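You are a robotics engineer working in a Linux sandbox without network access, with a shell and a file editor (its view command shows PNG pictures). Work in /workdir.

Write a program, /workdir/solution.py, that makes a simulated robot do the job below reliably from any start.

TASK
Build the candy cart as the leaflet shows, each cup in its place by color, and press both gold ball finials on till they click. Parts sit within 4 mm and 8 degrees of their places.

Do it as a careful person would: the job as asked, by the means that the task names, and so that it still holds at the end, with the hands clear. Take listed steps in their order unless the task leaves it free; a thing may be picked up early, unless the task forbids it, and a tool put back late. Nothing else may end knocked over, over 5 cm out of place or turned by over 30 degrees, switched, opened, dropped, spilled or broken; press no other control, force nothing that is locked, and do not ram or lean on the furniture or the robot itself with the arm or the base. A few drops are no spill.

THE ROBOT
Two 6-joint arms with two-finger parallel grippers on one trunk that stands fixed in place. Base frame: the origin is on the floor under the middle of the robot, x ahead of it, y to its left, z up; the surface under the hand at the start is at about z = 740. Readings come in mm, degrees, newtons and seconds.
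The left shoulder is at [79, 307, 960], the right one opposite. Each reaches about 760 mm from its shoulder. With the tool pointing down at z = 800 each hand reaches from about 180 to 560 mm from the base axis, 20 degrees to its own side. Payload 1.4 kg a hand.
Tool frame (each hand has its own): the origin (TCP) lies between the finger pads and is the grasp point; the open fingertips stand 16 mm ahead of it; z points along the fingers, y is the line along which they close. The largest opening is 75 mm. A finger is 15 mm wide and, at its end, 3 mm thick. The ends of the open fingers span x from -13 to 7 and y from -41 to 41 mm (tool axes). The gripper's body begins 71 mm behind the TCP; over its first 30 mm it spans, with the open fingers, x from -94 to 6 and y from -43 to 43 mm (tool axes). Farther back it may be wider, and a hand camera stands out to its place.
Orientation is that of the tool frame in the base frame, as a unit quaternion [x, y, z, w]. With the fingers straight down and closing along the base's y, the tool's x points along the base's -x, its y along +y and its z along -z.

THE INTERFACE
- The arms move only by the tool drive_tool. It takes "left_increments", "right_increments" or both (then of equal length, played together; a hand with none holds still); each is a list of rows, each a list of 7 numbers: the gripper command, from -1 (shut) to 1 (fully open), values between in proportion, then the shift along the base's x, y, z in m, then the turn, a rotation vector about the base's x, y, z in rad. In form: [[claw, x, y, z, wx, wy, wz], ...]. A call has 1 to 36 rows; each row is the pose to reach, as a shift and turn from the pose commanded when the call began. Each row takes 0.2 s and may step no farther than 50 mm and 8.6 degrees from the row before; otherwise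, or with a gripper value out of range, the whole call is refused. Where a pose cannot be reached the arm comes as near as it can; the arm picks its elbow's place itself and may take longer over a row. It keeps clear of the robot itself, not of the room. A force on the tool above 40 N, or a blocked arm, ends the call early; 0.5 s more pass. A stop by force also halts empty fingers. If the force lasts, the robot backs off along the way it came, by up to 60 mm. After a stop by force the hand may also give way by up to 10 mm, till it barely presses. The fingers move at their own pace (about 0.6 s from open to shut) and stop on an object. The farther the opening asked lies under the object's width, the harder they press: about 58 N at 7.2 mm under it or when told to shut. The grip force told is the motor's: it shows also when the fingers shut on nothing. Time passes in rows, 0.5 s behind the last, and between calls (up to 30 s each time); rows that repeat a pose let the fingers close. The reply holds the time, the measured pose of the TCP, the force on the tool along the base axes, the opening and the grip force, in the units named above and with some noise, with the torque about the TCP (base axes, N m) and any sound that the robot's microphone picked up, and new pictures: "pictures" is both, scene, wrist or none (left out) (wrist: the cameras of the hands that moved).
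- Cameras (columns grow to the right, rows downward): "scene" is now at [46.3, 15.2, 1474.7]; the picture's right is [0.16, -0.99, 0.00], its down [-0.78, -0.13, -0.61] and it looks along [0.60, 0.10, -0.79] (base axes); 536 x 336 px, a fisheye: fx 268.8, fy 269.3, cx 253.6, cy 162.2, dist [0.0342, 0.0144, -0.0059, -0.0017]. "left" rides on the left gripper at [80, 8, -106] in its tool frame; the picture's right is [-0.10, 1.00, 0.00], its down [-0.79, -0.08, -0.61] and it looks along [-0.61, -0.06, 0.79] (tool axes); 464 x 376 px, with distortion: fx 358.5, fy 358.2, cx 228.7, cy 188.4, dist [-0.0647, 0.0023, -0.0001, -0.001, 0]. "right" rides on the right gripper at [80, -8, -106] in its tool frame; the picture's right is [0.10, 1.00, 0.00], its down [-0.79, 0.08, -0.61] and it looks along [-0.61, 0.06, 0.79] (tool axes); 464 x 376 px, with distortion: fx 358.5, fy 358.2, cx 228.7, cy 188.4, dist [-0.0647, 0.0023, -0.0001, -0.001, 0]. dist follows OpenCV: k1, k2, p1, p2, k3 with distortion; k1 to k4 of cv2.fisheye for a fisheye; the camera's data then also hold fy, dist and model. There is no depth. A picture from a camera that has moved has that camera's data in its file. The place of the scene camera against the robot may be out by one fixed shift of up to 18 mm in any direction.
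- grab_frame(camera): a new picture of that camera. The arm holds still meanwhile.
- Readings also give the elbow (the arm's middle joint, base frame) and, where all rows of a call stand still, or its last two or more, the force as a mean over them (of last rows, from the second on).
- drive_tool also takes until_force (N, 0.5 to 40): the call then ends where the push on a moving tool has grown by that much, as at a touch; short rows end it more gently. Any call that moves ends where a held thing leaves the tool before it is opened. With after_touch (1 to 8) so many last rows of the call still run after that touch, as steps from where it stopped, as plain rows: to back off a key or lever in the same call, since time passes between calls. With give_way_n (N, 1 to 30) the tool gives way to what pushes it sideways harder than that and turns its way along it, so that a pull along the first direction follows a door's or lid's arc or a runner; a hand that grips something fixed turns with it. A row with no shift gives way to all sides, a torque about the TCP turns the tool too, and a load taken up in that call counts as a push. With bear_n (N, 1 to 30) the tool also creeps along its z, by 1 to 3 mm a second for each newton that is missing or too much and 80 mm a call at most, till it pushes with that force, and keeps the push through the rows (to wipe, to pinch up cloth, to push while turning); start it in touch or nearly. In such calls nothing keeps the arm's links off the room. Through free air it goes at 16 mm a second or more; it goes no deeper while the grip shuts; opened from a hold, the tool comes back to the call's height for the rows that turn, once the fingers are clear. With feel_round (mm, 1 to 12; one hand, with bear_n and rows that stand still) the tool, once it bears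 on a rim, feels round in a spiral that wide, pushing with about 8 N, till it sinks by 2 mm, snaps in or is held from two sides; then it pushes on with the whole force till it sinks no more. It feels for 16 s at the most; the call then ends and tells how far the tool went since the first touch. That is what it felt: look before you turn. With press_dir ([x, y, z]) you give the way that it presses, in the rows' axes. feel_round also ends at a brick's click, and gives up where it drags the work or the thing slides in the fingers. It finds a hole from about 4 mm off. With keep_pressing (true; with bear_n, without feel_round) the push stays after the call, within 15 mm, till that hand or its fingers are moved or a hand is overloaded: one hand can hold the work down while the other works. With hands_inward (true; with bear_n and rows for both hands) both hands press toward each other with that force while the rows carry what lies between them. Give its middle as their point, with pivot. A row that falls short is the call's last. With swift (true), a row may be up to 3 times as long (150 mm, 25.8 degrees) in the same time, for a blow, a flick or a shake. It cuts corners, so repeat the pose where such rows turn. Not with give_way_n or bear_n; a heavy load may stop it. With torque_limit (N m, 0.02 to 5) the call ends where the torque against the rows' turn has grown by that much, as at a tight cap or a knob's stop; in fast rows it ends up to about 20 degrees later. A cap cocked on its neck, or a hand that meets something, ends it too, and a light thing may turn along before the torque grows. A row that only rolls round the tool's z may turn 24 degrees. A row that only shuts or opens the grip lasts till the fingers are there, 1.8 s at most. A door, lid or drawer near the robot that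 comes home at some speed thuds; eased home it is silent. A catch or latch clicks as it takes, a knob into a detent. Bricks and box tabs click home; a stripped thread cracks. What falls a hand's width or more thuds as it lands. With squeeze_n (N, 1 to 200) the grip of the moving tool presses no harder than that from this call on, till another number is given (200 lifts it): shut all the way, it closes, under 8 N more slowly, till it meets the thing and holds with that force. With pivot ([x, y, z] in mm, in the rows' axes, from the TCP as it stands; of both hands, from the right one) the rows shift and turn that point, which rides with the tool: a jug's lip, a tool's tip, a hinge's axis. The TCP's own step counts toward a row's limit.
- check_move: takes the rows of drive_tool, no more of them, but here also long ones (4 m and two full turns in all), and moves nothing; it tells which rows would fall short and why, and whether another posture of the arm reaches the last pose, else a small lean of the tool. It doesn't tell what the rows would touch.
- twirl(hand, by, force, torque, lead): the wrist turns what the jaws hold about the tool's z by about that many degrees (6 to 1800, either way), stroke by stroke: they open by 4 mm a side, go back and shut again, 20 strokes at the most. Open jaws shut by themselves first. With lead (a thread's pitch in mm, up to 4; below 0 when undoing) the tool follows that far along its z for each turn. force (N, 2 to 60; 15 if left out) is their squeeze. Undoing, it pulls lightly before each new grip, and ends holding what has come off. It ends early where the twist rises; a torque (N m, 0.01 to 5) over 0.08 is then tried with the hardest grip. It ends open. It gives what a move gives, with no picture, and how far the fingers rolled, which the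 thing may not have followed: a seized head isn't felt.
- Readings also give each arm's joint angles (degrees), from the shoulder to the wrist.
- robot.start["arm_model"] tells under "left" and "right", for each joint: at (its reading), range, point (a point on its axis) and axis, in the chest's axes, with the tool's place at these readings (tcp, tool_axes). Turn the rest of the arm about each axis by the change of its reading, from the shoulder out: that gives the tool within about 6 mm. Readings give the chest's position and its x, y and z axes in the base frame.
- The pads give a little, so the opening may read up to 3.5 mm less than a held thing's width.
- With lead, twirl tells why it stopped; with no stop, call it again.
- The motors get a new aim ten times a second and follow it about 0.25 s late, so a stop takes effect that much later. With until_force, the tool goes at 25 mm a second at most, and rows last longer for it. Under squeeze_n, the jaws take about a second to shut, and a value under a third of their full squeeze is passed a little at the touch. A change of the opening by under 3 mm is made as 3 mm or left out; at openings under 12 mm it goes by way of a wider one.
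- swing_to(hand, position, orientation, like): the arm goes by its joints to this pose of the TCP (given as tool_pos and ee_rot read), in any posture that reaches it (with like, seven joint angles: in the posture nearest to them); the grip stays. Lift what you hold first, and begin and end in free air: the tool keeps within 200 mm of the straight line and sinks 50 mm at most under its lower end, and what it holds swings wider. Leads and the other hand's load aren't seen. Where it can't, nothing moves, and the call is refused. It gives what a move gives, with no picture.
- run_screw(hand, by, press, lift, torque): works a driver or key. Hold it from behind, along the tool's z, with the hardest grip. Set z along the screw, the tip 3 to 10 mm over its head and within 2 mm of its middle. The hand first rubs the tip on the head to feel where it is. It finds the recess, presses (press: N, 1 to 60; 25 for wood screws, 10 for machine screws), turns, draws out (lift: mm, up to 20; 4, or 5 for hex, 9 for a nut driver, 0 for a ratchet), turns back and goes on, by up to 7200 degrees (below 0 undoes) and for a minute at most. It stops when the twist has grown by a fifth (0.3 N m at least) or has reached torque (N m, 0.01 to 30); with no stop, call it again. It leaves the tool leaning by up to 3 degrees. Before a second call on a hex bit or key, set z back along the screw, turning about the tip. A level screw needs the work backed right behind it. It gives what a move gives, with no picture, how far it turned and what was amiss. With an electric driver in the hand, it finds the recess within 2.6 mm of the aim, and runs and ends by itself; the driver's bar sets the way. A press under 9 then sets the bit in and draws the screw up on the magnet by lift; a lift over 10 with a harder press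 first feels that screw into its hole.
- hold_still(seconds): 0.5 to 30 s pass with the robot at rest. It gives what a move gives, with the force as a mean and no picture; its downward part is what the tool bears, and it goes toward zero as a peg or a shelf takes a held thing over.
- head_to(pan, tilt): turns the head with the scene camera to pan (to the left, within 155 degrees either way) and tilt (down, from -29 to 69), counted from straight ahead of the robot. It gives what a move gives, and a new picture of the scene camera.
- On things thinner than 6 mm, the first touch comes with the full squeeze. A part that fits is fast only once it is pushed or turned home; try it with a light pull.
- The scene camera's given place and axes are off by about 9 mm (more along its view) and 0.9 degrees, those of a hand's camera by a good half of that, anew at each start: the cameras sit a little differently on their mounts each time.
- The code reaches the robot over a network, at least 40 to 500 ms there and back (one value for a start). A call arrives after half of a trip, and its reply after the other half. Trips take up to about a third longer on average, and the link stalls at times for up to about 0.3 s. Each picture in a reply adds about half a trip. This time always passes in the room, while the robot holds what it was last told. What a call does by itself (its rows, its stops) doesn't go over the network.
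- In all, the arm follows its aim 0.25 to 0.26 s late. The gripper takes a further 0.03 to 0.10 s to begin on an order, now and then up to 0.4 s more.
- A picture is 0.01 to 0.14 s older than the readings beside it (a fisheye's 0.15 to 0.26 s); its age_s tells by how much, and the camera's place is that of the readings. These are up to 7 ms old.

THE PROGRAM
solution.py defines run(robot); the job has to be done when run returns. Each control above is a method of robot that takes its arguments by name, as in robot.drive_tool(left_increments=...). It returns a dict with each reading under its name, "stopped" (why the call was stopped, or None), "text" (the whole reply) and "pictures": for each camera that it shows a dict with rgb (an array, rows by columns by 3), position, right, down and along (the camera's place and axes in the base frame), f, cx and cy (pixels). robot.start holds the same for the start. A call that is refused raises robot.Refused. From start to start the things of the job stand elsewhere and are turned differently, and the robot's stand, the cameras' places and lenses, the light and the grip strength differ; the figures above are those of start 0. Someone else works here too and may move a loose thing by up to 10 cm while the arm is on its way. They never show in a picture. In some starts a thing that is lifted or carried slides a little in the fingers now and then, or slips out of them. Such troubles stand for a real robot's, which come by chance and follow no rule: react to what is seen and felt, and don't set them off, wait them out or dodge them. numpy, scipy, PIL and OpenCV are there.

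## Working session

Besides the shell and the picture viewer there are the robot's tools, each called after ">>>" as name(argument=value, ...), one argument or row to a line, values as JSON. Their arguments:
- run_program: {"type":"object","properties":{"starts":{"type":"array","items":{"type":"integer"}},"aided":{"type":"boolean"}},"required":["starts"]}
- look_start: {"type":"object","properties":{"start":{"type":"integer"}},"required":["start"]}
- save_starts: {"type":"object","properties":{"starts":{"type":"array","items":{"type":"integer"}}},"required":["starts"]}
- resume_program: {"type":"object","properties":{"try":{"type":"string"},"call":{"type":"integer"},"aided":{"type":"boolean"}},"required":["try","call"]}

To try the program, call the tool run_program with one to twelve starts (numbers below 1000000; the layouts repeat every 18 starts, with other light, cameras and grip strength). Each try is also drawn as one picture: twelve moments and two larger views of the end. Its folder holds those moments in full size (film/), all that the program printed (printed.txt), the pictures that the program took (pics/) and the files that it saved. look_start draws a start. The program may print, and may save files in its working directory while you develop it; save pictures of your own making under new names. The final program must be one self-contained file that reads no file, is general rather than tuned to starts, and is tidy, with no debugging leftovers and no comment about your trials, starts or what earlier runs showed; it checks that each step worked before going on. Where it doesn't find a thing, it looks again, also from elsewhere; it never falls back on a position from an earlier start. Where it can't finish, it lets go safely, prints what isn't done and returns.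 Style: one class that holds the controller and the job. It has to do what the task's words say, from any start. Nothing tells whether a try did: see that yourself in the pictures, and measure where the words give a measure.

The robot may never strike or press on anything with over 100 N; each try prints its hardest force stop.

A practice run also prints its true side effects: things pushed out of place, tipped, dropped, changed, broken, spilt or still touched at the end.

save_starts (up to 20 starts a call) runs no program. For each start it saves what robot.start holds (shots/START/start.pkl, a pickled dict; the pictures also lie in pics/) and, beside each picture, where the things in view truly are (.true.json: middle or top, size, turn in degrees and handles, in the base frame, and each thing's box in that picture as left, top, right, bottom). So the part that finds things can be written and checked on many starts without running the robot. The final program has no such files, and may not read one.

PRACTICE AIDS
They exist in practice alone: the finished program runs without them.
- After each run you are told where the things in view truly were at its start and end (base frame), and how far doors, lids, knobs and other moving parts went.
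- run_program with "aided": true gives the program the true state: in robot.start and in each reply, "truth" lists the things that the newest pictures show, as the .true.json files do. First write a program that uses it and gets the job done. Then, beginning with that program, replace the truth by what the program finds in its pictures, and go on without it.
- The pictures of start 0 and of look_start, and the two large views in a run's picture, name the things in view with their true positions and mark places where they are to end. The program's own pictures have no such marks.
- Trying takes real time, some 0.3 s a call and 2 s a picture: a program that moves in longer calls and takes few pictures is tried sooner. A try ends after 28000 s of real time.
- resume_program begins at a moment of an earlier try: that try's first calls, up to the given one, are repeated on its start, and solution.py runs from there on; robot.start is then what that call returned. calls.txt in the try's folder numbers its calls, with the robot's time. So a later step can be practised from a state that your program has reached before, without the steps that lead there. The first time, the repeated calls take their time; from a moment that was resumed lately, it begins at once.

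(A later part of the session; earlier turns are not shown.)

```bash
cd /workdir; cat src/q6_job.py src/q7_run.py src/q1_belief.py
```

```text
    # ------------------------------------------------------------ the steps

    def sits(self, name, place):
        out, aside, turned = self.offset(name, place)
        return self.nodes[name].parent == place.base and abs(out) < 3 and aside < 4.5 and turned < 7

    def next_seats(self):
        """The first step of the leaflet that isn't done: its kind of part, the parts left, and their seats."""
        for part, seats in LEAFLET.items():
            for name, (k, place) in itertools.product(NAMES[part], enumerate(seats)):
                if name not in self.seats and name not in self.lost and self.sits(name, place) and (part != "ball" or name in self.clicked):
                    self.seats[name] = k
                    self.sway([name], 0.3)
            names = [name for name in NAMES[part] if name not in self.seats]
            if names:
                return part, names, [place for k, place in enumerate(seats) if k not in map(self.seats.get, NAMES[part])]
        return None, [], []

    def fit_part(self, name, place):
        self.nodes[name].kind = KINDS[name.split()[0]]
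        way = self.way_to(name, place, self.layout())
        if np.isfinite(way.cost):
            self.take(way)
        elif self.move_nearer(name, place):
            return
        else:
            way = self.juggle(name, place)
        self.put(way, place)
        self.expect(name in self.lost or self.sits(name, place), f"the {name} doesn't sit right")

    def free_spots(self, name):
        """Places on free parts of the table for a thing that is turned as it is now."""
        frame, shape = self.where(name), self.nodes[name].kind
        spots = self.random.uniform((220, -360, 0), (600, 360, 0), (1500, 3))
        rims = spots[:, None] + at_height(np.vstack([ring(part * (shape.radius + 15), count=12) for part in (0, 0.5, 1)]), TABLE + 10)
        room = np.minimum(clearance(rims, 0, self.blocks(self.layout(), name)[1:]), inland(self.table, rims) - 20)
        centred = pose(-carry(frame, shape.middle) * [1, 1, 0] + (TABLE - carry(frame, shape.mesh.points)[:, 2].min()) * Z) @ frame
        return [seat(pose(spot) @ turn(Z, self.random.uniform(0, 360)) @ centred, 0, base=None) for spot in spots[room > 12][:200]]

    def move_nearer(self, name, place):
        """Sets a part down where an arm can take it to its seat, or a pin at least to a hole. Tells whether that was possible."""
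        layout, plans, pin = self.layout(), [], name in NAMES["pin"]
        if all(np.isinf(costs).all() for costs in self.takes(name, layout)[0].values()):
            return False
        lies = self.nodes[name].parent is None and not (pin and layout[name][2, 2] > 0.9)
        for spot in PIN_HOLES * pin + self.free_spots(name) * lies:
            if sum(cost < DETOUR for cost, _, _ in plans) < 5:
                onward = self.way_to(name, place, {**layout, name: layout.get(spot.base, SAME) @ spot.frame}).cost
                way = self.way_to(name, spot, layout) if np.isfinite(onward) else SimpleNamespace(cost=np.inf)
                plans.append((way.cost + onward, way, spot))
        cost, way, spot = min(plans, key=lambda plan: plan[0], default=(np.inf, None, None))
        if np.isinf(cost):
            return pin and lies and place.base == "deck" and self.move_nearer(name, PIN_HOLES[0])
        self.take(way)
        self.put(way, spot)
        return True

    def juggle(self, name, place):
        """Takes a part in any grip that it allows, and passes it from hand to hand till one can fit it. Returns that hand's way."""
        shape = self.nodes[name].kind = KINDS[name.split()[0]].awkward
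        direct = {hand: self.leaves(hand, name, place).min(1) for hand in HANDS}
        onward = {hand: np.minimum(direct[hand], [2 * DETOUR + grip.cost for grip in shape.grips]) for hand in HANDS}
        costs, blocker = self.takes(name, self.layout())
        ways = [self.make_way(hand, name, costs[hand], number, blocker) for hand in HANDS for number in range(len(shape.grips))]
        ways.sort(key=lambda way: way.cost + min(direct[way.hand][way.number], DETOUR) + 2 * self.random.random())
        best, least = None, np.inf
        for way in ways[:10] if np.isfinite([cost.min() for cost in direct.values()]).any() and not blocker else ():
            cost = way.cost + direct[way.hand][way.number]
            if way.cost + DETOUR + 3 < min(cost, least):
                cost = min(cost, way.cost + DETOUR + self.meeting(way, way.hold, onward[OTHER[way.hand]])[0].cost)
            if cost < least:
                best, least = way, cost
        if not best:
            self.lost[name] = self.where(name)
        self.expect(best, f"no arm can fit the {name}")
        self.take(best)
        for _ in range(4):
            if self.suits(best, place):
                return best
            way, offer = self.meeting(best, self.where(best.hand, name), onward[OTHER[best.hand]])
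            self.expect(np.isfinite(way.cost), f"the {name} can't be handed over")
            self.make_room(best.hand)
            self.go(best.hand, offer)
            self.look(best.hand, name)
            self.take(way)
            best = way
        self.expect(False, f"no grip suits the {name}")

    def move_deck(self):
        """Stands the bare deck where the arms can reach all its seats."""
        site = self.choose_site()
        if site is not None:
            way = self.best_way("deck", site, LIFT * Z, self.layout())
            self.expect(np.isfinite(way.cost), "no arm can move the deck")
            self.take(way)
            self.put(way, seat(site, 0, base=None))
        self.sited = True

    def set_down(self, way):
        """Puts the thing in a hand back, or else on a free part of the table."""
        way.cameras, spots = [way.hand], self.free_spots(way.name)[:40]
        spots.insert(0 if self.troubles < 4 else len(spots), way.origin)
        spot = next((spot for spot in spots if self.suits(way, spot)), None)
        self.expect(spot, f"there is no room to set the {way.name} down")
        self.put(way, spot)

    def tidy_up(self):
        """Sets down what the hands still hold, and searches for what is lost."""
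        for hand, way in list(self.ways.items()):
            self.set_fingers(hand, 0, self.nodes[way.name].kind.squeeze)
            if not self.holds(way):
                self.lost[way.name] = self.where(way.name)
                self.leave(way, None)
                self.park(hand)
                self.lay(way.name, AWAY)
        for way in list(self.ways.values())[::-1]:
            self.set_down(way)
        for name in list(self.lost):
            self.search(name)

    def inspect(self):
        """Looks at the finished cart from its sides, and tells whether a part has to be fitted again."""
        verdicts = {name: [] for name in self.seats}
        for side, hand in enumerate(HANDS):
            self.make_room(hand)
            self.set_fingers(hand, 75)
            if self.view_from_side(hand, self.where("deck") @ shift(z=50), 1 - 2 * side):
                self.look(hand, "deck")
                for name in self.shown(self.latest):
                    verdicts.get(name, []).append(name not in self.doubted)
        self.lost.update({name: self.where(name) for name, seen in verdicts.items() if seen and not any(seen)})
        self.tidy_up()
        self.seats = {name: k for name, k in self.seats.items() if self.sits(name, LEAFLET[name.split()[0]][k])}
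        return self.next_seats()[0] is not None

    def step(self):
        """Does the next thing that is to be done, and tells whether there was one."""
        if "deck" not in self.nodes:
            self.survey()
        self.tidy_up()
        part, names, seats = self.next_seats()
        if not self.sited:
            self.move_deck()
        elif part:
            self.fit_part(*self.pairing(names, seats, self.layout())[1][0])
        else:
            return self.inspect()
        return True

    def build(self):
        """Works till the cart stands or the troubles don't end; then frees the hands, and tells what is left."""
        most = 0
        while self.troubles < 10:
            try:
                if not self.step():
                    break
                self.next_seats()
            except (RuntimeError, self.robot.Refused) as trouble:
                print(trouble)
            self.troubles = 0 if len(self.seats) > most else self.troubles + 1
            most = max(most, len(self.seats))
        for hand in sorted(HANDS, key=lambda hand: hand not in self.ways) * 2:
            with contextlib.suppress(RuntimeError, self.robot.Refused):
                if hand in self.ways:
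                    self.set_down(self.ways[hand])
                self.park(hand)
        left = [name for names in NAMES.values() for name in names if name not in self.seats]
        print("Not fitted: " + ", ".join(left) if left else "The cart is built.")


def run(robot):
    CartBuilder(robot).build()
# ---------------------------------------------------------------- the job

LINK_DOUBT = [spread(15, (0.3, 0.3, 0.7))] + [spread(0.3, (0.1, 0.1, offset)) for offset in (0.6, 0.8, 2, 2, 2.6)]
DROOP = (0, 0, -1.3, 1.5, 0, 0)
JOLT = spread(0.8, 0.15)
FLOOR = block(3000, 3000, TABLE - 100, TABLE - 1.5)
DETOUR, DEAD_END = 12.0, 60.0
LIFT, WIDE, LOOSE = 24.0, 14.0, 7.0
LARGE = ["leaflet", "rack", "deck", "canopy"]
SMALL = ["stand", "cradle", "teal", "orange", "purple", *NAMES["ball"], *NAMES["pin"]]
PARK = (-60, 230, 990, 0)
SURVEY = {"left": [(-5, 260, 935, -15, 0, 0), (10, 365, 965, 0, -8, 20), (42, 380, 960, 0, 10, -15),
                   (66, 290, 935, -12, 0, 10), (33, 230, 935, -18, -8, -10)],
          "right": [(-25, 225, 935, -18, 0, 10), (-15, 370, 965, 0, -8, 20), (18, 400, 950, 2, 0, -20),
                    (48, 380, 960, 0, 10, 10), (62, 260, 935, -15, 0, 10), (22, 200, 935, -20, 0, -20)]}
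OFFERS = ((15, 260, 880, -20, -70, -130), (75, 480, 1040, 100, 70, 130))
AWAY = shift(z=5000)
LAG = np.array([0.26, 0.68, 0.55, 0.33, 0.42, 0.35])
SCATTER = np.array([0.07, 0.07, 0.1, 0.1, 0.05, 0.1])
SWINGS = (0, 1.8, 1.8, 1.8, 2.5, 0, 1.8, 3, 1.8, 2.5, 1.8, 3.5)


class CartBuilder:
    """Builds the cart.

    Links, cameras and things are nodes of one tree, whose frames a Kalman filter keeps up to date
    from the pictures. So each look both finds things and calibrates the arm that took it.
    """

    def __init__(self, robot):
        self.robot, self.nodes, self.cov = robot, {}, np.zeros((0, 0))
        self.seats, self.ways, self.doubted, self.lost = {}, {}, set(), {}
        self.clicked, self.heard, self.sited, self.troubles = set(), "", False, 0
        self.random = np.random.default_rng(0)
        self.arms = {hand: make_arm(robot.start, hand) for hand in HANDS}
        for hand, arm in self.arms.items():
            for k, doubt in enumerate(LINK_DOUBT):
                self.add((hand, k), (hand, k - 1) if k else None, arm.mounts[k] @ turn(Z, DROOP[k]), doubt)
            self.add(hand, (hand, 5), arm.mounts[6], JOLT)
            arm.camera = inv(read_tool(robot.start, hand)) @ make_view(robot.start["pictures"][hand]).frame
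            self.add((hand, "camera"), hand, arm.camera, spread((3, 3, 6.5), 0.5))
            arm.posture, arm.aim, arm.opening, arm.lag, arm.sag = arm.start, arm.start, 75.0, LAG, np.zeros(6)
            truest = shift(arm.foot[0] + 380, arm.foot[1], 915) @ DOWN
            self.track(hand, truest)
            self.correct(hand, None, shift(2, 0, -1) @ truest, spread(1.5, 90))
        self.add("beam", None, SAME, spread(0, 0), KINDS["beam"])
        self.note(robot.start)

    # ------------------------------------------------------------ where things are

    def add(self, name, parent, frame, doubt, kind=None):
        """Enters a node, or starts it afresh."""
        slot = self.nodes[name].slot if name in self.nodes else slice(len(self.cov), len(self.cov) + 6)
        self.cov = np.pad(self.cov, (0, max(slot.stop - len(self.cov), 0)))
        self.cov[slot], self.cov[:, slot] = 0, 0
        self.cov[slot, slot] = doubt
        self.nodes[name] = SimpleNamespace(parent=parent, frame=frame, spin=SAME, slot=slot, kind=kind)

    def things(self):
        return [name for name, node in self.nodes.items() if node.kind]

    def lineage(self, name):
        """The nodes from the room down to this one, each with its frame in the base."""
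        if name is None:
            return []
        node = self.nodes[name]
        line = self.lineage(node.parent)
        return line + [(node, (line[-1][1] @ line[-1][0].spin if line else SAME) @ node.frame)]

    def where(self, name, reference=None):
        frame = SAME if name is None else self.lineage(name)[-1][1]
        return frame if reference is None else inv(self.where(reference)) @ frame

    def sensitivity(self, name, reference):
        """How steps of all nodes move one node against another."""
        rows, back = np.zeros((6, len(self.cov))), inv(self.where(name))
        for sign, end in ((1, name), (-1, reference)):
            for node, frame in self.lineage(end):
                rows[:, node.slot] += sign * adjoint(back @ frame)
        return rows

    def doubt(self, name, reference):
        rows = self.sensitivity(name, reference)
        return rows @ self.cov @ rows.T

    def loosen(self, name, doubt):
        self.cov[self.nodes[name].slot, self.nodes[name].slot] += doubt

    def correct(self, name, reference, frame, noise, left=0.0):
        """Takes in a node's measured frame against another; `left` is the doubt that the measurement left over."""
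        before = self.doubt(name, reference) + noise
        gain = self.cov @ self.sensitivity(name, reference).T @ inv(before)
        steps = gain @ step_between(self.where(name, reference), frame)
        self.cov -= gain @ (before - left) @ gain.T
        self.cov = (self.cov + self.cov.T) / 2
        for node in self.nodes.values():
            node.frame = moved(node.frame, steps[node.slot])

    def hand_to(self, name, parent):
        """From now on the thing goes with this parent."""
        node, change = self.nodes[name], np.eye(len(self.cov))
        change[node.slot] = self.sensitivity(name, parent)
        node.frame, node.parent = self.where(name, parent), parent
        self.cov = change @ self.cov @ change.T

    def relax(self, name, frame, doubt, kept):
        """Takes a node to wander about a frame within a doubt; only the given share of its offset is kept."""
        node = self.nodes[name]
        node.frame = moved(frame, kept * step_between(frame, node.frame))
        self.cov[node.slot] *= kept
        self.cov[:, node.slot] *= kept
        self.loosen(name, (1 - kept ** 2) * doubt)

    def track(self, hand, tool):
        """Takes in a reading of the tool's frame. What the calibration misses changes as the arm moves."""
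        arm = self.arms[hand]
        posture = solve(arm, arm.mounts, tool)[0][0]
        self.relax(hand, arm.mounts[6], JOLT, np.exp(-norm(posture - arm.posture) / 60))
        arm.posture = posture
        for k, angle in enumerate(posture):
            self.nodes[hand, k].spin = turn(Z, angle)

    def note(self, reply):
        for hand, arm in self.arms.items():
            self.track(hand, read_tool(reply, hand))
            arm.width = reply[hand + "_width"]
        return reply

    def mounts(self, hand):
        return [self.nodes[hand, k].frame for k in range(6)] + [self.nodes[hand].frame]

    def postures(self, hand, tools):
        return solve(self.arms[hand], self.mounts(hand), tools)
```

```bash
cd /workdir/tmp; cat ../src/p4_kit.py; cat ../src/q2_move.py
```

```text
# ---------------------------------------------------------------- the kit

TABLE = 740.0
WOOD, BURNT, DOWEL, GOLD = (205, 177, 126), (64, 53, 42), (210, 150, 95), (200, 163, 65)
WHITE, PINK, MDF, TAB, DARK = (225, 218, 200), (205, 125, 140), (148, 130, 102), (100, 80, 62), (60, 60, 58)
ROSE, SNOW = (222, 140, 168), (222, 217, 210)
SAME = np.eye(4)
FACING_Y = turn(X, 90)
ACROSS = turn(Z, 90)
FACING_X = ACROSS @ FACING_Y
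DOWN = turn(Y, 180)
HALF_TURNS = np.array([SAME, turn(Z, 180)])
YAWS = np.array([turn(Z, angle) for angle in range(0, 360, 15)])
SPINS = np.array([turn(Y, angle) @ flip for angle in range(0, 360, 15) for flip in HALF_TURNS])


def block(length, width, low, high, x=0.0, y=0.0, corner=0.0, frame=SAME):
    """A box with rounded upright edges that stands for part of a thing when clearances are checked."""
    return frame @ shift(x, y, (low + high) / 2), [length / 2 - corner, width / 2 - corner, (high - low) / 2, corner, 0]


def drum(radius, low, high, x=0.0, y=0.0, frame=SAME):
    return block(2 * radius, 2 * radius, low, high, x, y, radius, frame)


def pinches(point, width, tilts=range(-30, 56, 10), frame=SAME, cost=0.0, pad=8.0, sink=0.0):
    """Grips that close along y with the pads on a point; a tilt above zero lowers the camera's side."""
    return [SimpleNamespace(frame=frame @ pose(point) @ turn(Y, -tilt) @ DOWN @ shift(z=-pad), width=width,
                            cost=cost + abs(tilt - 10) / 100, sink=sink) for tilt in tilts]


def all_round(points, width, step=30):
    """Makeshift grips on these points from all sides."""
    return [grip for point in points for grip in pinches(point, width, range(-180, 180, step), cost=6)]


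def nips(x, y, depth, width, angle=0):
    """Fingertip grips on the edges of a plate that lies flat. They sink till the tips touch, `depth` under its middle."""
    return [grip for yaw in (angle, angle + 180)
            for grip in pinches((0, 0, 0), width, (-15, 0, 15, 30), FACING_Y @ shift(x, y, -depth) @ turn(Z, yaw), 10, 18, 2.5)]


def kind(faces, blocks, grips=(), turns=HALF_TURNS, rests=(SAME,), spares=(), squeeze=200, rough=0.1, flat=1, tips=180, needs=0.3):
    """A kind of thing: `turns` leave it unchanged, `rests` are the ways in which it may lie on the table, its shape is
    known to within `rough`, and it `needs` that share of its edges in a picture to count as seen.
    It has a twin, `awkward`, that may also be held by the spare grips."""
    mesh = solid(faces)
    a, b = mesh.points[mesh.ends.T]
    along = np.vstack([a + part * (b - a) for part in np.linspace(0, 1, 9)])
    cell = max(4.0, np.ptp(along, axis=0).max() / 14)
    hull = along[np.unique(np.round(along / [cell, cell, cell / 2]), axis=0, return_index=True)[1]]
    middle = (along.min(0) + along.max(0)) / 2
    for grip in [*grips, *spares]:
        x, y, z = carry(inv(grip.frame), along).T
        grip.depth = 15 - z[(x < 8) & (x > -25) & (np.abs(y) < grip.width / 2 + 8)].min(initial=13)
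    shape = SimpleNamespace(mesh=mesh, blocks=blocks, hull=hull, middle=middle, radius=norm(along - middle, axis=1).max(),
                            grips=grips, turns=turns, squeeze=squeeze, rough=rough, flat=flat, tips=tips, needs=needs,
                            shows=1 - np.abs(unit(turn_vector(turns[2]))) if len(turns) > 2 else 1,
                            rests=[shift(z=TABLE - carry(rest, along)[:, 2].min()) @ rest for rest in rests])
    shape.awkward = copy.copy(shape)
    shape.awkward.grips = [*grips, *spares]
    return shape


def plate(outline, thickness, colour, rim=None, holes=(), frame=FACING_Y):
    return placed(frame, prism(outline, -thickness / 2, thickness / 2, colour, rim, holes))


def tab(width, depth, thickness, x=0.0):
    return plate(mirrored([(width / 2 - 1.3, -depth), (width / 2, 1.3 - depth), (width / 2, -0.05)]) + [x, 0], thickness, TAB)


def make_deck():
    recesses = [ring(18.6, x) for x in (-54, 0, 54)]
    slots = [oblong(20.2, 6, x, y) for x in (-48, 48) for y in (-39, 39)] + [oblong(6, 28.3, x) for x in (-95, 95)]
    faces = prism(oblong(214.3, 96.3, corner=4.8), -11.8, 0, WOOD, BURNT, recesses + slots)
    faces += [([at_height(recess, -5.7)], WOOD) for recess in recesses]
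    faces += prism(oblong(13.6, 96, 30), -29.4, -11.9, WOOD)
    axle = shift(30, 0, -19.3) @ FACING_Y
    faces += placed(axle, lathe([(0, -82.2), (4.9, -82.2), (5.9, -81.2), (5.9, -48), (5.9, 48), (5.9, 81.2), (4.9, 82.2), (0, 82.2)], DOWEL))
    blocks = [block(214, 96, -12, -9), drum(6, -82, 82, frame=axle), block(14, 96, -30, -12, 30)]
    leg = [(-44, -66), (-32, -66), (-24, -32), (24, -32), (32, -66), (44, -66), (40, -11.8), (-40, -11.8)]
    hook = [(-153, 0), (-130, -8), (-107.2, -12), (-107.2, 0), (-128, 4.1), (-130, 22.2), (-133, 22.2), (-135.5, 17.2),
            (-135.5, 7.1), (-146.5, 7.1), (-146.5, 17.2), (-149, 22.2), (-152.2, 22.2)]
    for side in (-1, 1):
        faces += plate(leg, 6, WOOD, BURNT, frame=shift(87 * side) @ FACING_X)
        faces += plate(hook, 6, WOOD, BURNT, frame=shift(y=33 * side) @ FACING_Y)
        faces.append(([at_height(ring(2.45, 30, 73 * side, 16), -13.3)], (40, 25, 15)))
        blocks += [block(6, 88, -66, -12, 87 * side), block(25, 6, -8, 22, -140.5, 33 * side), block(22, 6, -12, 3, -118, 33 * side),
                   block(214, 29, -9, 0, 0, 33.5 * side), block(34, 38, -9, 0, 90 * side)]
    grips = [grip for x in (-27, 27) for yaw in (-90, 90) for grip in pinches((0, 0, 3.2), 17, range(0, 51, 10), shift(x) @ turn(Z, yaw))]
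    return kind(faces, blocks, grips, SAME[None], tips=12, needs=0.38)


def make_wheel():
    windows = [np.vstack([ring(36.9, count=6, start=a + 3.5, end=a + 41.5), ring(13.1, count=2, start=a + 35, end=a + 10)])
               for a in range(0, 360, 45)]
    hub = lathe([(6.2, -7.6), (6.6, -8), (11, -8), (11, 8), (6.6, 8), (6.2, 7.6), (6.2, -7.6)], WHITE)
    faces = plate(ring(45, count=64), 5.9, PINK, BURNT, windows + [ring(9)]) + placed(FACING_Y, hub)
    spares = nips(0, 0, -3, 22) + pinches((0, 0, 37), 6, (-45, -12, 12, 45), cost=1)
    wheel = kind(faces, [drum(45, -3, 3, frame=FACING_Y), drum(11, -8, 8, frame=FACING_Y)],
                 pinches((0, 0, 37), 6, (-25, 0, 25)), SPINS, [FACING_Y], spares)
    wheel.awkward.turns = SPINS[np.arange(len(SPINS)) % 6 < 2]
    return wheel


def make_pin():
    faces = lathe([(0, 0), (2.25, 0), (2.25, 10.8), (2.8, 10.85), (6.3, 14.1), (6.3, 25.2), (5.5, 27.5), (4.1, 29), (0, 29)], GOLD, 20)
    grips = pinches((1, 0, 20.5), 12.7) + pinches((1, 0, 24), 12.7, (-15, -10, -5, 0, 5), cost=0.5)
    grips += pinches((0, 0, 19.5), 12.7, (-90, -55, -48, 55, 65, 90, 105), cost=1, pad=12)
    spares = all_round([(0, 0, 20)], 12.7, 20) + nips(0, 14.5, 6.3, 29)
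    return kind(faces, [drum(2.3, 0, 12), drum(6.4, 13, 29)], grips, YAWS, [SAME, FACING_Y, DOWN], spares)


def make_handle():
    knob = lathe([(4.8, 37.5), (5.8, 37.5), (9, 40.5), (9, 48.5), (6, 51.5), (0, 51.5)], GOLD, 20)
    faces = placed(FACING_Y, knob + placed(DOWN, knob) + lathe([(4.75, -37.5), (4.75, 37.5)], DOWEL, 20))
    blocks = [drum(r, low, high, frame=FACING_Y) for r, low, high in ((4.8, -38, 38), (9, 38, 51.5), (9, -51.5, -38))]
    spares = [grip for x in (-20, 20) for grip in pinches((x, 0, 1), 9.6, frame=ACROSS, cost=4)]
    return kind(faces, blocks, pinches((0, 0, 1), 9.6, frame=ACROSS), SPINS, spares=spares)


def make_cup(colour, candy):
    faces = lathe([(0, 0), (16.6, 0), (21.7, 34), (20, 29)], colour, 32) + lathe([(19.98, 29), (0, 29)], candy, 32)
    return kind(faces, [drum(19, 0, 17), drum(22, 17, 35)], pinches((0, 0, 27), 44), YAWS,
                spares=all_round([(0, 0, 8)], 37.5, 20) + all_round([(0, 0, 25)], 43, 20), squeeze=9, rough=0.5, flat=0, tips=15)


def make_rail():
    scallops = [ring(7, 14 * k, 17.3, 9, 0, 180)[:9 if k == -5 else 8] for k in range(5, -6, -1)]
    holes = [ring(2.2, 14 * k, 15.1, 12) for k in range(-5, 6)]
    faces = plate(np.vstack([[(-77, 0), (77, 0)], *scallops]), 5.9, WHITE, BURNT, holes)
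    faces += tab(20, 10.8, 5.6, -48) + tab(20, 10.8, 5.6, 48)
    grips = [grip for x in (-21, -7, 7, 21) for grip in pinches((x, 0, 13), 6, cost=abs(x) / 50)]
    spares = [grip for x in (-70, -21, 21, 70) for grip in nips(x, 12.1, 3, 24.3) + all_round([(0.9 * x, 0, 11)], 6)]
    return kind(faces, [block(154, 6, 0, 24), block(116, 6, -11, 0)], grips, rests=[FACING_Y], spares=spares)


def make_upright():
    widths = (22, 22, 21.6, 19.4, 16.4, 13.9, 13, 14, 16.5, 19.5, 21.6, 22, 22)
    star = np.where(np.arange(10)[:, None] % 2, 3.9, 8) * ring(1, count=10, start=90, end=414) + [0, 92]
    faces = plate(mirrored(np.c_[widths, np.linspace(0, 112.1, 13)]), 6, WHITE, BURNT, [star]) + tab(28, 10.6, 5.7)
    faces += lathe([(2.85, 112.15), (2.85, 127.7), (2.1, 128.5), (0, 128.5)], DOWEL, 16)
    blocks = [block(44, 6, -11, 35), block(32, 6, 35, 77), block(44, 6, 77, 112), drum(3, 112, 129)]
    grips = pinches((0, 0, 74), 6) + pinches((0, 0, 100), 6, cost=0.2) + pinches((0, 0, 104), 44, frame=ACROSS, cost=0.2)
    spares = nips(0, 8, 3, 44, 90) + nips(0, 56, 3, 27, 90) + nips(0, 104, 3, 44, 90) + all_round([(0, 0, z) for z in (14, 56, 100)], 6)
    return kind(faces, blocks, grips, rests=[FACING_Y], spares=spares)


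def make_canopy():
    faces = prism(oblong(234, 100), 0, 5.7, SNOW, BURNT, [ring(3.4, x, 0, 16) for x in (-95, 95)])[2:]
    for k in range(-6, 7):
        colour, holes = SNOW if k % 2 else ROSE, [ring(3.4, 19 * k, 0, 16)[::-1]] * (abs(k) == 5)
        faces += [([at_height(outline[::way], z) for outline in [oblong(18, 100, 18 * k)] + holes], colour) for way, z in ((1, 5.7), (-1, 0))]
        flap = np.vstack([ring(8.98, 18 * k, -8.3, 7, 180, 360), [(18 * k + 8.98, -0.03), (18 * k - 8.98, -0.03)]])
        for y in (-49, 49):
            faces += plate(flap, 2, colour, frame=shift(y=y) @ FACING_Y)
    faces += prism(oblong(64, 22, corner=3), 5.75, 21.8, SNOW, None, [oblong(22.5, 4.6)])
    faces.append(([at_height(oblong(22.55, 4.65), 20.8)], (90, 90, 85)))
    blocks = [block(234, 100, 0, 6), block(64, 22, 6, 22), block(234, 2, -17, 0, 0, -49), block(234, 2, -17, 0, 0, 49)]
    grips = [grip for x in (-16, -8, 0, 8) for grip in pinches((x, 0, 16.5), 22, range(-20, 51, 10), cost=abs(x) / 10)]
    grips += pinches((0, 0, 16), 64, range(-20, 51, 10), ACROSS, 0.5)
    spares = [grip for x in (-18, 18) for y in (-49, 49) for grip in pinches((x, y, -9), 2, range(140, 221, 20), cost=10)]
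    return kind(faces, blocks, grips, spares=spares, needs=0.45)


def make_ball():
    faces = lathe([(3.2, 8), (3.2, 0), (7.25, 0), (9.2, 2), (10.5, 4.5), (11.2, 7.5), (11.45, 11), (11.05, 14.5), (9.85, 17.5),
                   (7.7, 20), (4.3, 22), (0, 22)], GOLD)
    return kind(faces, [drum(11.5, 5, 16), drum(9, 0, 22)], pinches((0, 0, 11), 23), YAWS,
                spares=all_round([(0, 0, 11)], 23, 15), flat=0)


def make_board():
    outline = mirrored([(15.8, 0), (16.5, 1.7), (21.2, 2.3), (25.2, 5.5), (27.4, 9.1), (27.9, 12.5), (26.9, 17.2), (25.4, 23),
                        (26.6, 26.9), (30, 29.8), (26.7, 32.5), (25.5, 36.5), (26.6, 41.5), (27.9, 46.9), (27.2, 51.6),
                        (24.5, 55), (20.9, 57.3), (16.5, 57.7), (11.8, 56.4), (7.7, 55.3), (3.8, 55.8), (0, 59.7)])
    return kind(plate(outline, 4, DARK, TAB) + tab(22, 9.5, 3.8), [block(58, 4, 0, 59), block(22, 4, -10, 0)],
                pinches((0, 0, 30), 4, range(-40, 61, 10)), rests=[FACING_Y],
                spares=nips(0, 12.5, 2, 55.8, 90) + nips(0, 47, 2, 55.8, 90) + all_round([(-14, 0, 14), (14, 0, 14), (0, 0, 44)], 4))


def make_cradle():
    faces = prism(oblong(28, 66), 0, 1, MDF)
    for y in (-29, 29):
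        faces += plate(mirrored([(11, 1.05), (11, 20), (5.8, 20), (5.8, 16.3)]), 7.4, MDF, frame=shift(y=y) @ FACING_Y)
    return kind(faces, [block(28, 68, 0, 2), block(22, 8, 0, 20, 0, -29), block(22, 8, 0, 20, 0, 29)], rough=1.5)


def make_stand():
    holes = [ring(2.7, -60.5, 0, 12), ring(2.7, -105, 0, 12), oblong(22.5, 4.6)]
    return kind(prism(oblong(172, 44.5, -42.6, 0, 3), -18, 0, MDF, BURNT, holes), [block(172, 45, -18, 0, -42.6)], turns=SAME[None], rough=0.5)


def make_rack():
    return kind(prism(oblong(249, 210, 104.5, 0, 3), -18, 0, MDF, BURNT), [block(249, 210, -18, 0, 104.5)], turns=SAME[None], rough=0.5)


def make_leaflet():
    sheet = turn(Y, 30) @ shift(z=153.5) @ FACING_X
    return kind(plate(oblong(429, 307), 1, (280, 275, 260), frame=sheet), [block(435, 312, -3, 60, frame=sheet), block(100, 435, 0, 190, 150)],
                turns=SAME[None], rough=6)


def make_beam():
    """The beam on which the arms are mounted."""
    faces = [face for y in range(-385, 386, 110) for face in prism(oblong(110, 109.9, 108, y), 795, 861, DARK)]
    return kind(faces, [block(300, 880, 790, 862, 14)])


KINDS = {"deck": make_deck(), "wheel": make_wheel(), "pin": make_pin(), "handle": make_handle(),
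         "teal": make_cup((50, 125, 117), (180, 182, 174)), "orange": make_cup((190, 113, 44), (165, 140, 55)),
         "purple": make_cup((105, 72, 135), (165, 115, 133)), "rail": make_rail(), "upright": make_upright(),
         "canopy": make_canopy(), "ball": make_ball(), "board": make_board(), "cradle": make_cradle(),
         "stand": make_stand(), "rack": make_rack(), "leaflet": make_leaflet(), "beam": make_beam()}


def seat(frame, depth, way=Z, base="deck", span=20, play=0.4, length=X):
    """Where a part belongs on its base. It goes in against `way`, for `depth` mm; it has to be lined up
    to within `play`, as far as `span` from its middle along its `length`."""
    return SimpleNamespace(frame=frame, depth=depth, way=way, base=base, out=way * (depth + 10), span=span, play=play, length=length)


LEAFLET = {"wheel": [seat(shift(30, 57 * side, -19.3), 33, side * Y, play=0.7) for side in (-1, 1)],
           "pin": [seat(shift(30, 73 * side, -25.4), 11.3) for side in (-1, 1)],
           "handle": [seat(shift(-141, 0, 11.9), 15, span=35, play=0.7, length=Y)],
           **{cup: [seat(shift(x, 0, -5.7), 6, play=0.7)] for cup, x in (("teal", -54), ("orange", 0), ("purple", 54))},
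           "rail": [seat(shift(y=39 * side), 11, span=55) for side in (-1, 1)],
           "upright": [seat(shift(95 * side) @ ACROSS, 11) for side in (-1, 1)],
           "canopy": [seat(shift(z=112.1), 16.4, span=95, play=0.6)],
           "ball": [seat(shift(95 * side, 0, 5.7), 11, base="canopy") for side in (-1, 1)],
           "board": [seat(shift(z=21.8), 10, base="canopy")]}
PIN_HOLES = [seat(shift(x, 0, -11), 11, base="stand") for x in (-60.5, -105)]
NAMES = {part: [part] if len(seats) == 1 else [part + " 1", part + " 2"] for part, seats in LEAFLET.items()}
SWAY = {"rail": spread(0.15, (0.8, 0.1, 0.15)), "upright": spread(0.15, (0.8, 0.1, 0.3)), "canopy": spread((1.3, 0.4, 0.2), (0.3, 0.1, 0.2))}
ROOM = {"pin": (0, 0, 8), "ball": (0, 0, 14), "teal": (0, 0, 24), "orange": (0, 0, 24), "purple": (0, 0, 24), "handle": (9, 50, 2)}
PACKED = {**{f"wheel {k + 1}": ("rack", shift(0, y, 33) @ ACROSS) for k, y in enumerate((-52, 52))},
          **{f"rail {k + 1}": ("rack", shift(x) @ ACROSS) for k, x in enumerate((60, 120))},
          **{f"upright {k + 1}": ("rack", shift(185, y) @ ACROSS) for k, y in enumerate((-45, 45))},
          "board": ("stand", SAME), "handle": ("cradle", shift(z=21))}


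def finger_sections(opening):
    """Cross-sections of one finger in the tool's axes, from its root to its tip."""
    sizes = ((-59.5, -66, 8.2, 4, 24.4), (-47.6, -58.9, 5.8, 3, 22.6), (-21.4, -38.2, 6.2, 1.5, 11.3),
             (-8.7, -26.3, 5.2, 0.6, 7.4), (14.1, -6.8, 6.3, 0.1, 2.8), (15.3, -5.1, 1.3, 0.15, 1.2))
    return np.array([[(back, inner, z), (front, inner, z), (front, outer, z), (back, 0.6 * outer + 0.4 * inner, z)]
                     for z, back, front, inner, outer in sizes]) + [0, opening / 2, 0]


def make_finger(side):
    sections, faces = (finger_sections(0) * [1, side, 1])[:, ::side], []
    for a, b in zip(sections, sections[1:]):
        for k in range(4):
            faces += [([np.array([a[k - 1], a[k], b[k]])], DARK), ([np.array([a[k - 1], b[k], b[k - 1]])], DARK)]
    mesh = solid(faces + [([sections[0][::-1]], DARK), ([sections[-1]], DARK)])
    mesh.smooth[:], mesh.patches[:] = True, 0
    return mesh


FINGERS = {side: make_finger(side) for side in (-1, 1)}
GRIPPER = SimpleNamespace(middle=np.array([0, 0, -15.0]), hull=at_height(oblong(20, 75), 0), radius=50, rough=0.5, needs=0.7)
SLIDER = (8, 0, -53)
    # ------------------------------------------------------------ moving an arm

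    def divide(self, hand, postures, mm, degrees):
        """The postures after the first, with more between them so that no step is longer than given."""
        tools, fine = chain(self.arms[hand].mounts, postures)[:, 6], []
        for k, (a, b) in enumerate(zip(postures, postures[1:])):
            far, turned = gap(tools[k], tools[k + 1])
            count = int(np.ceil(max(far / mm, turned / degrees, np.abs(b - a).max() / degrees, 0.1)))
            fine += list(np.linspace(a, b, count + 1)[1:])
        return fine

    def send(self, hand, aims, **options):
        """Commands joint angles row by row. Returns the last reply, and whether the arm was held up."""
        arm = self.arms[hand]
        aims = self.divide(hand, [arm.aim] + self.divide(hand, [arm.aim] + list(aims), 46, 8), 49, 8.5)
        for first in range(0, len(aims), 36):
            start, *tools = chain(arm.mounts, [arm.aim] + aims[first:first + 36])[:, 6]
            rows = [[arm.opening / 37.5 - 1, *(tool - start)[:3, 3] / 1000, *turn_vector(tool @ inv(start))] for tool in tools]
            reply = self.note(self.robot.drive_tool(**{hand + "_increments": rows}, pictures="none", **options))
            self.heard += reply.get("heard", "")
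            reply["halted"] = reply["stopped"] or any("out of reach" in key for key in reply)
            arm.aim = arm.posture if reply["halted"] else aims[first:first + 36][-1]
            if reply["halted"]:
                break
        return reply

    def follow(self, hand, postures, pace=40.0, learn=0.3, strain=0):
        """Runs through postures. Each joint that moves is commanded ahead by as much as its friction makes it lag;
        the others are left to their friction. How far they end from their aims is learnt at the given rate."""
        arm = self.arms[hand]
        last, side, run, aims = arm.posture, np.zeros(6), np.zeros(6), []
        for posture in self.divide(hand, [arm.posture] + list(postures), pace, min(7, pace / 4)):
            step = np.where(np.abs(posture - last) > 0.05, posture - last, 0)
            side, run = np.where(step != 0, np.sign(step), side), np.where(step * run < 0, step, run + step)
            if not aims:
                aims.append(last + arm.sag + 0.6 * side * arm.lag)
            last = last + step
            aims.append(last + arm.sag + side * arm.lag)
        reply = self.send(hand, aims + np.linspace(0, 3, len(aims)).clip(0, 1)[:, None] * strain)
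        if not reply["halted"]:
            short = learn * np.clip(last - arm.posture, -2, 2)
            arm.sag = arm.sag + short * np.where(side != 0, 1, 0.5)
            arm.lag = arm.lag + 0.25 * short * side * (np.abs(run) > 1)
        return reply

    def glide(self, hand, tools, pace, learn=0.3, strain=0):
        """Takes the tool through frames in straight lines."""
        frames, last = [], self.where(hand)
        for tool in np.reshape(tools, (-1, 4, 4)):
            step = step_between(last, tool)
            frames += [moved(last, part * step) for part in np.linspace(0, 1, int(norm(step[:3]) / 12) + 2)[1:]]
            last = tool
        postures, room = self.postures(hand, frames)
        self.expect(room.min() > -3, f"the {hand} arm can't reach")
        return self.follow(hand, np.clip(postures, *(self.arms[hand].limits + [0.3, -0.3]).T), pace, learn, strain)

    def slopes(self, hand, point):
        """How a point on the tool shifts and turns with each joint, per radian."""
        frames = chain(self.mounts(hand), self.arms[hand].posture)[0]
        axes = frames[:6, :3, 2]
        return np.c_[np.cross(axes, carry(frames[6], point) - frames[:6, :3, 3]), axes].T

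    def few_joints(self, hand, tool, point, along, span):
        """How far a point on the tool is from where that tool frame would have it, and the surest step to there: each
        joint that moves adds its scatter. A miss along the given direction counts less; a turn about it `span` mm a radian."""
        arm, axial, now = self.arms[hand], np.outer(along, along), self.where(hand)
        weights = block_diag(np.eye(3) - 0.7 * axial, 20 * np.eye(3) + (span - 20) * axial)
        miss = weights @ np.r_[carry(tool, point) - carry(now, point), turn_vector(tool @ inv(now))]
        room, plans = np.minimum(arm.posture - arm.limits[:, 0], arm.limits[:, 1] - arm.posture), []
        for used in list(itertools.product((0, 1), repeat=6))[1:]:
            slopes = np.radians(weights @ self.slopes(hand, point)) * used
            step = np.clip(np.linalg.solve(slopes.T @ slopes + 0.01 * np.eye(6), slopes.T @ miss), -room - 0.3, room + 0.3)
            plans.append((norm(slopes @ step - miss) ** 2 + norm(slopes * SCATTER) ** 2, step))
        return norm(miss), min(plans, key=lambda plan: plan[0])[1]

    def nudge(self, hand, tool, point, along, play, span=20):
        """Corrects the arm till a point on the tool is within `play` of where that tool frame would have it."""
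        for tries in range(7):
            miss, step = self.few_joints(hand, tool, point, along, span)
            if miss < play + 0.06 * tries:
                break
            self.follow(hand, [self.arms[hand].posture + 0.9 * step], learn=0.35)

    def strain(self, hand, point, force):
        """By how much the joints have to be commanded ahead for a point on the tool to push with a force."""
        return np.degrees(force @ self.slopes(hand, point)[:3] / STIFFNESS)

    def set_fingers(self, hand, opening, squeeze=200):
        arm = self.arms[hand]
        arm.opening = float(np.clip(opening, 0, 75))
        return self.send(hand, [arm.aim] * (4 if opening else 8), squeeze_n=squeeze)
```

```bash
cd /workdir/tmp; cat x_dev.py; cat see.py z.py why.py rep.py end.py; cat ed.py
```

```text
import pickle, json, os, time, traceback
np.set_printoptions(precision=1, suppress=True, linewidth=200)
CFG = json.load(open('/workdir/tmp/cfg.json'))
class Stop(Exception): pass
class Proxy:
    def __init__(s, robot, n=0): s.r = robot; s.n = n; s.start = robot.start; s.Refused = robot.Refused; s.last = robot.start; s.t = 0
    def __getattr__(s, k):
        f = getattr(s.r, k)
        def g(**kw):
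            r = f(**kw); s.n += 1; s.last = r; s.t = r.get('t', s.t)
            odd = {x: r[x] for x in r if 'sound' in x or 'heard' in x or 'reach' in x}
            if r.get('stopped') or odd or 'click' in r['text'] or 'thud' in r['text']: s.log('!!', r.get('stopped'), odd, [l for l in r['text'].splitlines() if 'click' in l or 'thud' in l])
            return r
        return g
    def log(s, *a):
        with open('dbg.txt', 'a') as f: print(f'[{s.n}]', *a, file=f)
class Dev(CartBuilder):
    def save(s, tag):
        d = {k: v for k, v in s.__dict__.items() if k not in ('robot', 'nodes', 'latest')}
        d['nodes'] = {n: SimpleNamespace(**{**x.__dict__, 'kind': bool(x.kind)}) for n, x in s.nodes.items()}
        pickle.dump(d, open(f'{tag}.pkl', 'wb'))
    def mark(s, what): s.robot.log('==', what, f't={s.robot.t:.0f}'); s.save(f'ck{s.robot.n}')
    def restore(s, path):
        s.__dict__.update(pickle.load(open(path, 'rb')))
        for n, x in s.nodes.items(): x.kind = KINDS[n.split()[0]] if x.kind else None
    def snap(s, camera):
        v = super().snap(camera); n = s.robot.n
        pickle.dump(s.robot.last, open(f'pic{n}.pkl', 'wb')); s.save(f'pre{n}'); return v
    def look(s, camera, *names):
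        s.notes = []; s.named = names; r = super().look(camera, *names); s.robot.log(' look', camera[0], ' '.join(s.notes)); s.notes = None; s.save(f'post{s.robot.n}'); return r
    def match(s, view, name, slack=0.0):
        r = super().match(view, name, slack)
        if getattr(s, 'notes', None) is not None and (name in s.named or r.count >= 20 and (merit(r) < r.needed or r.strain > 20)):
            s.notes.append(f'{name}:{r.score:.2f}/{r.count}/{r.strain:.0f}/{norm(step_between(s.where(name, view.camera), r.frame)[:3]):.1f}')
        return r
    def rel(s, name, place): return np.r_[s.where(name, place.base)[:3, 3] - place.frame[:3, 3], s.offset(name, place)[2]]
    def swing(s, way, place, start, size, phase):
        r0 = s.rel(way.name, place); super().swing(way, place, start, size, phase); s.robot.log('  swing', way.name, size, phase, r0, '->', s.rel(way.name, place))
    def advance(s, way, place, out):
        r0 = s.rel(way.name, place); r = super().advance(way, place, out); s.robot.log('  adv', f'{out:.1f}', r0, '->', s.rel(way.name, place), f'{r:.1f}'); return r
    def press(s, way, place):
        n = s.robot.n; c = softness(s.mounts(way.hand), s.arms[way.hand].posture)[0]; r0 = s.rel(way.name, place); r = super().press(way, place)
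        s.robot.log('  press', r, f'F{3 * (s.robot.n - n - 1)} soft {c:.1f}', r0, '->', s.rel(way.name, place)); return r
    def meeting(s, way, hold, onward):
        t = time.process_time(); w, offer = super().meeting(way, hold, onward)
        s.robot.log('  meet', way.hand, way.number, f'{way.cost:.1f} -> {w.cost:.1f}', getattr(w, 'number', None), None if offer is None else (offer[:3, 3], offer[:3, 2]), f'{time.process_time() - t:.0f}s'); return w, offer
    def line_up(s, way, place): s.tries += 1; super().line_up(way, place)
    def watch(s, way, place, side): super().watch(way, place, side); T = s.where(OTHER[way.hand]); s.robot.log('  watch', way.cameras, T[:3, 3], T[:3, 2])
    def find(s, name, views, *a):
        old = s.where(name); r = super().find(name, views, *a); T = s.where(name)
        if old[2, 3] < 4000 or not r or s.sited: s.robot.log('!! find' if gap(old, T)[0] > 10 or not r else '  find', name, len(views), r, old[:3, 3], '->', T[:3, 3], T[:3, 2])
        return r
    def take(s, way, *a):
        T = s.where(way.name) @ way.hold; s.tries = 0
        s.robot.log(' take', way.name, way.hand, f'#{way.number} w{way.grip.width} cost {way.cost:.1f} tilt {np.degrees(np.arccos(-T[2, 2])):.0f} at', T[:3, 3]); super().take(way, *a)
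        s.robot.log('  held', s.arms[way.hand].width, step_between(SAME, s.where(way.name, way.hand) @ way.hold) * [1, 1, 1, 57.3, 57.3, 57.3])
    def insert(s, way, place):
        super().insert(way, place); s.robot.log('  in hand', step_between(SAME, s.where(way.name, way.hand) @ way.hold) * [1, 1, 1, 57.3, 57.3, 57.3])
    def put(s, way, place): super().put(way, place); s.robot.log('** put', way.name, way.hand[0], place.base, f'x{s.tries}', s.rel(way.name, place))
    def go(s, hand, tool):
        name = s.load(hand)
        if name and name in s.drops:
            s.drops.remove(name); (goal,), _ = s.postures(hand, tool)
            path = next((p for p in (s.route(hand, goal, m) for m in (25, 12, 6)) if p is not None), None)
            if path is not None:
                fine = s.divide(hand, [s.arms[hand].posture] + list(path), 15, 4); k = int(len(fine) * s.dice.random() ** 1.5) + 1
                s.follow(hand, fine[:k]); s.robot.log('!! DROP', name, f'{k}/{len(fine)}', s.where(name)[:3, 3]); s.dropped = name
                s.set_fingers(hand, s.arms[hand].width + 9); s.set_fingers(hand, 0); raise RuntimeError('dropped')
        super().go(hand, tool)
    def sway(s, names, kept): super().sway([n for n in names if n not in s.fakes], kept)
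    def search(s, name):
        super().search(name); T = s.where(name); s.robot.log('!! at', name, s.nodes[name].parent, carry(T, s.nodes[name].kind.middle), 'x', T[:3, 0], 'y', T[:3, 1], 'z', T[:3, 2])
    def step(s):
        if CFG.get('drop') and s.troubles >= 5 and not s.ways:
            part, names, seats = s.next_seats(); name = s.dropped if s.dropped in names else names[0]; s.robot.log('!! GAVE UP', name)
            if part in ('upright', 'canopy') or 'deck' in s.lost or len(s.fakes) > 2: raise Stop
            s.fakes.append(name); s.lost.pop(name, None); s.seats[name] = next(k for k, p in enumerate(LEAFLET[part]) if p is seats[-1]); s.troubles = 0
        if CFG.get('drop') and 'deck' in s.nodes and s.next_seats()[0] is None and s.fakes: raise Stop
        part = s.next_seats()[0] if 'deck' in s.nodes else 'survey'; s.mark(f'step {part}')
        if part == CFG.get('stop', 0): raise Stop
        try: return super().step()
        except RuntimeError as e: s.robot.log('!! TROUBLE', e); raise
def run(robot):
    t = time.time()
    if robot.start.get('t', 9) < 1 and len(robot.start['pictures']) == 3: 
        b = Dev(Proxy(robot)); b.resumed = False; b.dice = np.random.default_rng(int(robot.start['pictures']['scene']['rgb'].sum())); b.fakes = []; b.dropped = None
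        b.drops = [NAMES[p][b.dice.integers(len(NAMES[p]))] for p in NAMES if b.dice.random() < CFG.get('drop', {}).get(p, 0)]
    else: b = Dev.__new__(Dev); b.robot = Proxy(robot, CFG['call']); b.restore(f"/workdir/runs/{CFG['try']}/ck{CFG['call']}.pkl"); b.resumed = True
    try:
        if b.resumed and CFG.get('exec'): exec(CFG['exec'], globals(), {'b': b})
        b.build()
    except Stop: pass
    except Exception: b.robot.log('!!', traceback.format_exc()[-700:])
    b.mark('end'); b.robot.log('** real', round(time.time() - t), 'cpu', round(time.process_time()))
"""see.py run n[:name,name][@crop] ... -> /tmp/see.png : pictures of a run with the belief after each drawn in"""
from dev import *
def belief(path):
    b=CartBuilder.__new__(CartBuilder); b.__dict__.update(pickle.load(open(path,'rb')))
    for n,x in b.nodes.items(): x.kind=KINDS[n.split()[0]] if x.kind else None
    return b
def rundir(r): return glob.glob(f'/workdir/runs/{r}*')[0]
def picture(run,n,which='post'):
    d=rundir(run); r=pickle.load(open(f'{d}/pic{n}.pkl','rb')); cam=list(r['pictures'])[0]
    b=belief(f'{d}/{which}{n}.pkl' if os.path.exists(f'{d}/{which}{n}.pkl') else f'{d}/pre{n}.pkl')
    v=make_view(r['pictures'][cam]); v.camera=(cam,'camera'); v.cam=cam; v.postures={h:a.posture for h,a in b.arms.items()}
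    if cam in HANDS: v.valid[int(project(v,carry(b.where(cam,v.camera),SLIDER))[1]):]=False
    return b,v
if __name__=='__main__':
    ims=[]
    for a in sys.argv[2:]:
        a,_,crop=a.partition('@'); n,_,names=a.partition(':')
        b,v=picture(sys.argv[1],int(n)); names=names.replace('_',' ').split(',') if names else b.shown(v)
        if names==['none']: im=np.ascontiguousarray(bright(v.image)[...,::-1]); im=im if v.cam=='scene' else np.ascontiguousarray(im[::-1,::-1])
        else: im=overlay(v,b.bodies(names,v.camera),b.scenery(v,names),sc=3 if crop else 1,crop=int(crop) if crop else None,text=n,spacing=4)
        s=min(1,620/max(im.shape[:2])); ims.append(cv2.resize(im,None,fx=s,fy=s,interpolation=cv2.INTER_AREA))
    grid(ims,'/tmp/see.png',min(len(ims),3 if max(i.shape[1] for i in ims)<500 else 2))
"""z.py run n:focus[+others][@halfsize] ... : zoom on the focus thing, raw and with the belief"""
from see import *
ims=[]
for a in sys.argv[2:]:
    a,_,crop=a.partition('@'); n,_,names=a.partition(':'); n=int(n); d=rundir(sys.argv[1]); h=int(crop or 45)
    while not os.path.exists(f'{d}/pic{n}.pkl'): n+=1
    b,v=picture(sys.argv[1],n); names=names.replace('_',' ').split('+')
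    c=project(v,carry(b.where(names[0],v.camera),b.shape(names[0]).middle)); s=150/h
    M=np.array([[s,0,150-s*c[0]],[0,s,150-s*c[1]]]); im=cv2.warpAffine(np.ascontiguousarray(bright(v.image)[...,::-1]),M,(300,300),flags=cv2.INTER_CUBIC); raw=im.copy()
    bodies=b.bodies(names,v.camera); e=visible_edges(v,bodies,render(v,bodies,b.scenery(v,names)),2)
    for p in project(v,e.spots): cv2.circle(im,tuple(np.round((p*s+M[:,2])*16).astype(int).tolist()),16,(255,255,0),-1,cv2.LINE_AA,4)
    if v.cam!='scene': im,raw=im[::-1,::-1],raw[::-1,::-1]
    im=np.vstack([raw,im]); cv2.putText(im,str(n),(3,14),0,0.5,(0,255,255)); ims.append(im)
cv2.imwrite('/tmp/see.png',np.hstack(ims))
from see import *
def why(b,name,frame,out,play,L=None):
    L=L or b.layout()
    for hand in HANDS:
        shape=b.nodes[name].kind; st=grip_stations(shape,frame,out); P,room=b.postures(hand,st); room=room.reshape(st.shape[:3]).min(2); ok=room>1
        blocks=b.blocks(L,name); cr=crowding(shape,frame,st,blocks,play,ok); ok2=np.isfinite(cr)
        hull={n:round(float(clearance(carry(frame,shape.hull)+[[out],[out+35*Z]],0,b.blocks({n:L[n]})[1:]).min()),1) for n in L if n!=name}
        s=f'{hand} reach {ok.sum()} (best room {room.max():.0f}) uncrowded {ok2.sum()} hull { {n:v for n,v in hull.items() if v<8} }'
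        if ok.any() and not ok2.any():
            pl,r=gripper_balls(round(shape.grips[0].width+play)); pts=carry_all(st[ok].reshape(-1,4,4),pl)
            C={n:clearance(pts,r,b.blocks({n:L[n]})).reshape(-1,5).min(1) for n in L if n!=name}; k=np.min(list(C.values()),0).argmax(); s+=f' crowd { {n:round(float(v[k]),1) for n,v in C.items() if v[k]<8} }'
        if ok2.any():
            Q=P.reshape(*ok.shape,5,6)[ok2][:,::2].reshape(-1,6); C={n:clearance(*b.outline(hand,Q),b.blocks({n:L[n]})).reshape(-1,3).min(1) for n in L if n!=name}; k=np.min(list(C.values()),0).argmax(); s+=f' arm { {n:round(float(v[k]),1) for n,v in C.items() if v[k]<8} }'
        print('  ',s)
if __name__=='__main__':
    b=belief(f'{rundir(sys.argv[1])}/ck{sys.argv[2]}.pkl'); part,names,seats=b.next_seats(); L=b.layout(); print(part,names,L['deck'][:2,3],heading(L['deck']))
    for n in names: print('take',n,L[n][:3,3]); why(b,n,L[n],LIFT*Z,WIDE)
    for p in seats: print('leave',(L[p.base]@p.frame)[:3,3]); why(b,names[0],L[p.base]@p.frame,L[p.base][:3,:3]@p.out,LOOSE)
import sys,glob,re
for d in sorted(glob.glob(f'/workdir/runs/{sys.argv[1]}*')):
    if len(sys.argv)>2 and d.split('start')[-1] not in sys.argv[2:]: continue
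    try: L=open(d+'/dbg.txt').read().splitlines()
    except: continue
    out=[]; seen={}
    for l in L:
        if '** put' in l:
            m=re.search(r'put (\w+) ?\d? (\w) (\w+) x(\d+) \[(.*)\]',l); v=[float(x) for x in m[5].split()]
            out.append(f"{m[1][:3]}{'' if m[3] in('deck','canopy') else '>'+m[3][:2]}{m[4] if m[4] not in '01' else ''}"+(f"({' '.join(m[5].split())})" if (max(map(abs,v[:3]))>2 or v[3]>4) and m[3]!='None' else ''))
        elif '!!' in l:
            l=re.sub(r'\s+',' ',l).replace('!! ','').replace('; the commanded pose is now the measured one','').replace(' {} []','')
            if ('click' in l or 'snap' in l) and 'None' in l: out.append('click'); continue
            key=re.sub(r'\d+','',l); seen[key]=seen.get(key,0)+1
            if seen[key]<=2: out.append('\n   '+l[:170]+'\n  ')
        elif '** real' in l: out.append(l.split('**')[1])
    print(d.split('/')[-1],re.sub(r'\n\s+\n','\n',' '.join(out)))
import sys,glob,cv2,numpy as np
ims=[]
for d in sorted(glob.glob(f'/workdir/runs/{sys.argv[1]}*')):
    if len(sys.argv)>2 and d.split('start')[-1] not in sys.argv[2:]: continue
    im=cv2.imread(sorted(glob.glob(d+'/film/*.png'))[-1]); h,w=im.shape[:2]
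    ims.append(cv2.resize(im[int(h*.2):int(h*.75),int(w*.3):int(w*.7)],(480,int(480*h*.55/(w*.4))),interpolation=cv2.INTER_CUBIC))
cv2.imwrite('/tmp/see.png',np.hstack(ims)); print(h,w)
def sub(f,a,b):
    f='/workdir/'+f; s=open(f).read(); assert s.count(a)==1,(f,a,s.count(a)); open(f,'w').write(s.replace(a,b))
def between(f,a,b,new):
    f='/workdir/'+f; s=open(f).read(); i=s.index(a); j=s.index(b,i) if b else len(s); open(f,'w').write(s[:i]+new+s[j:])
```

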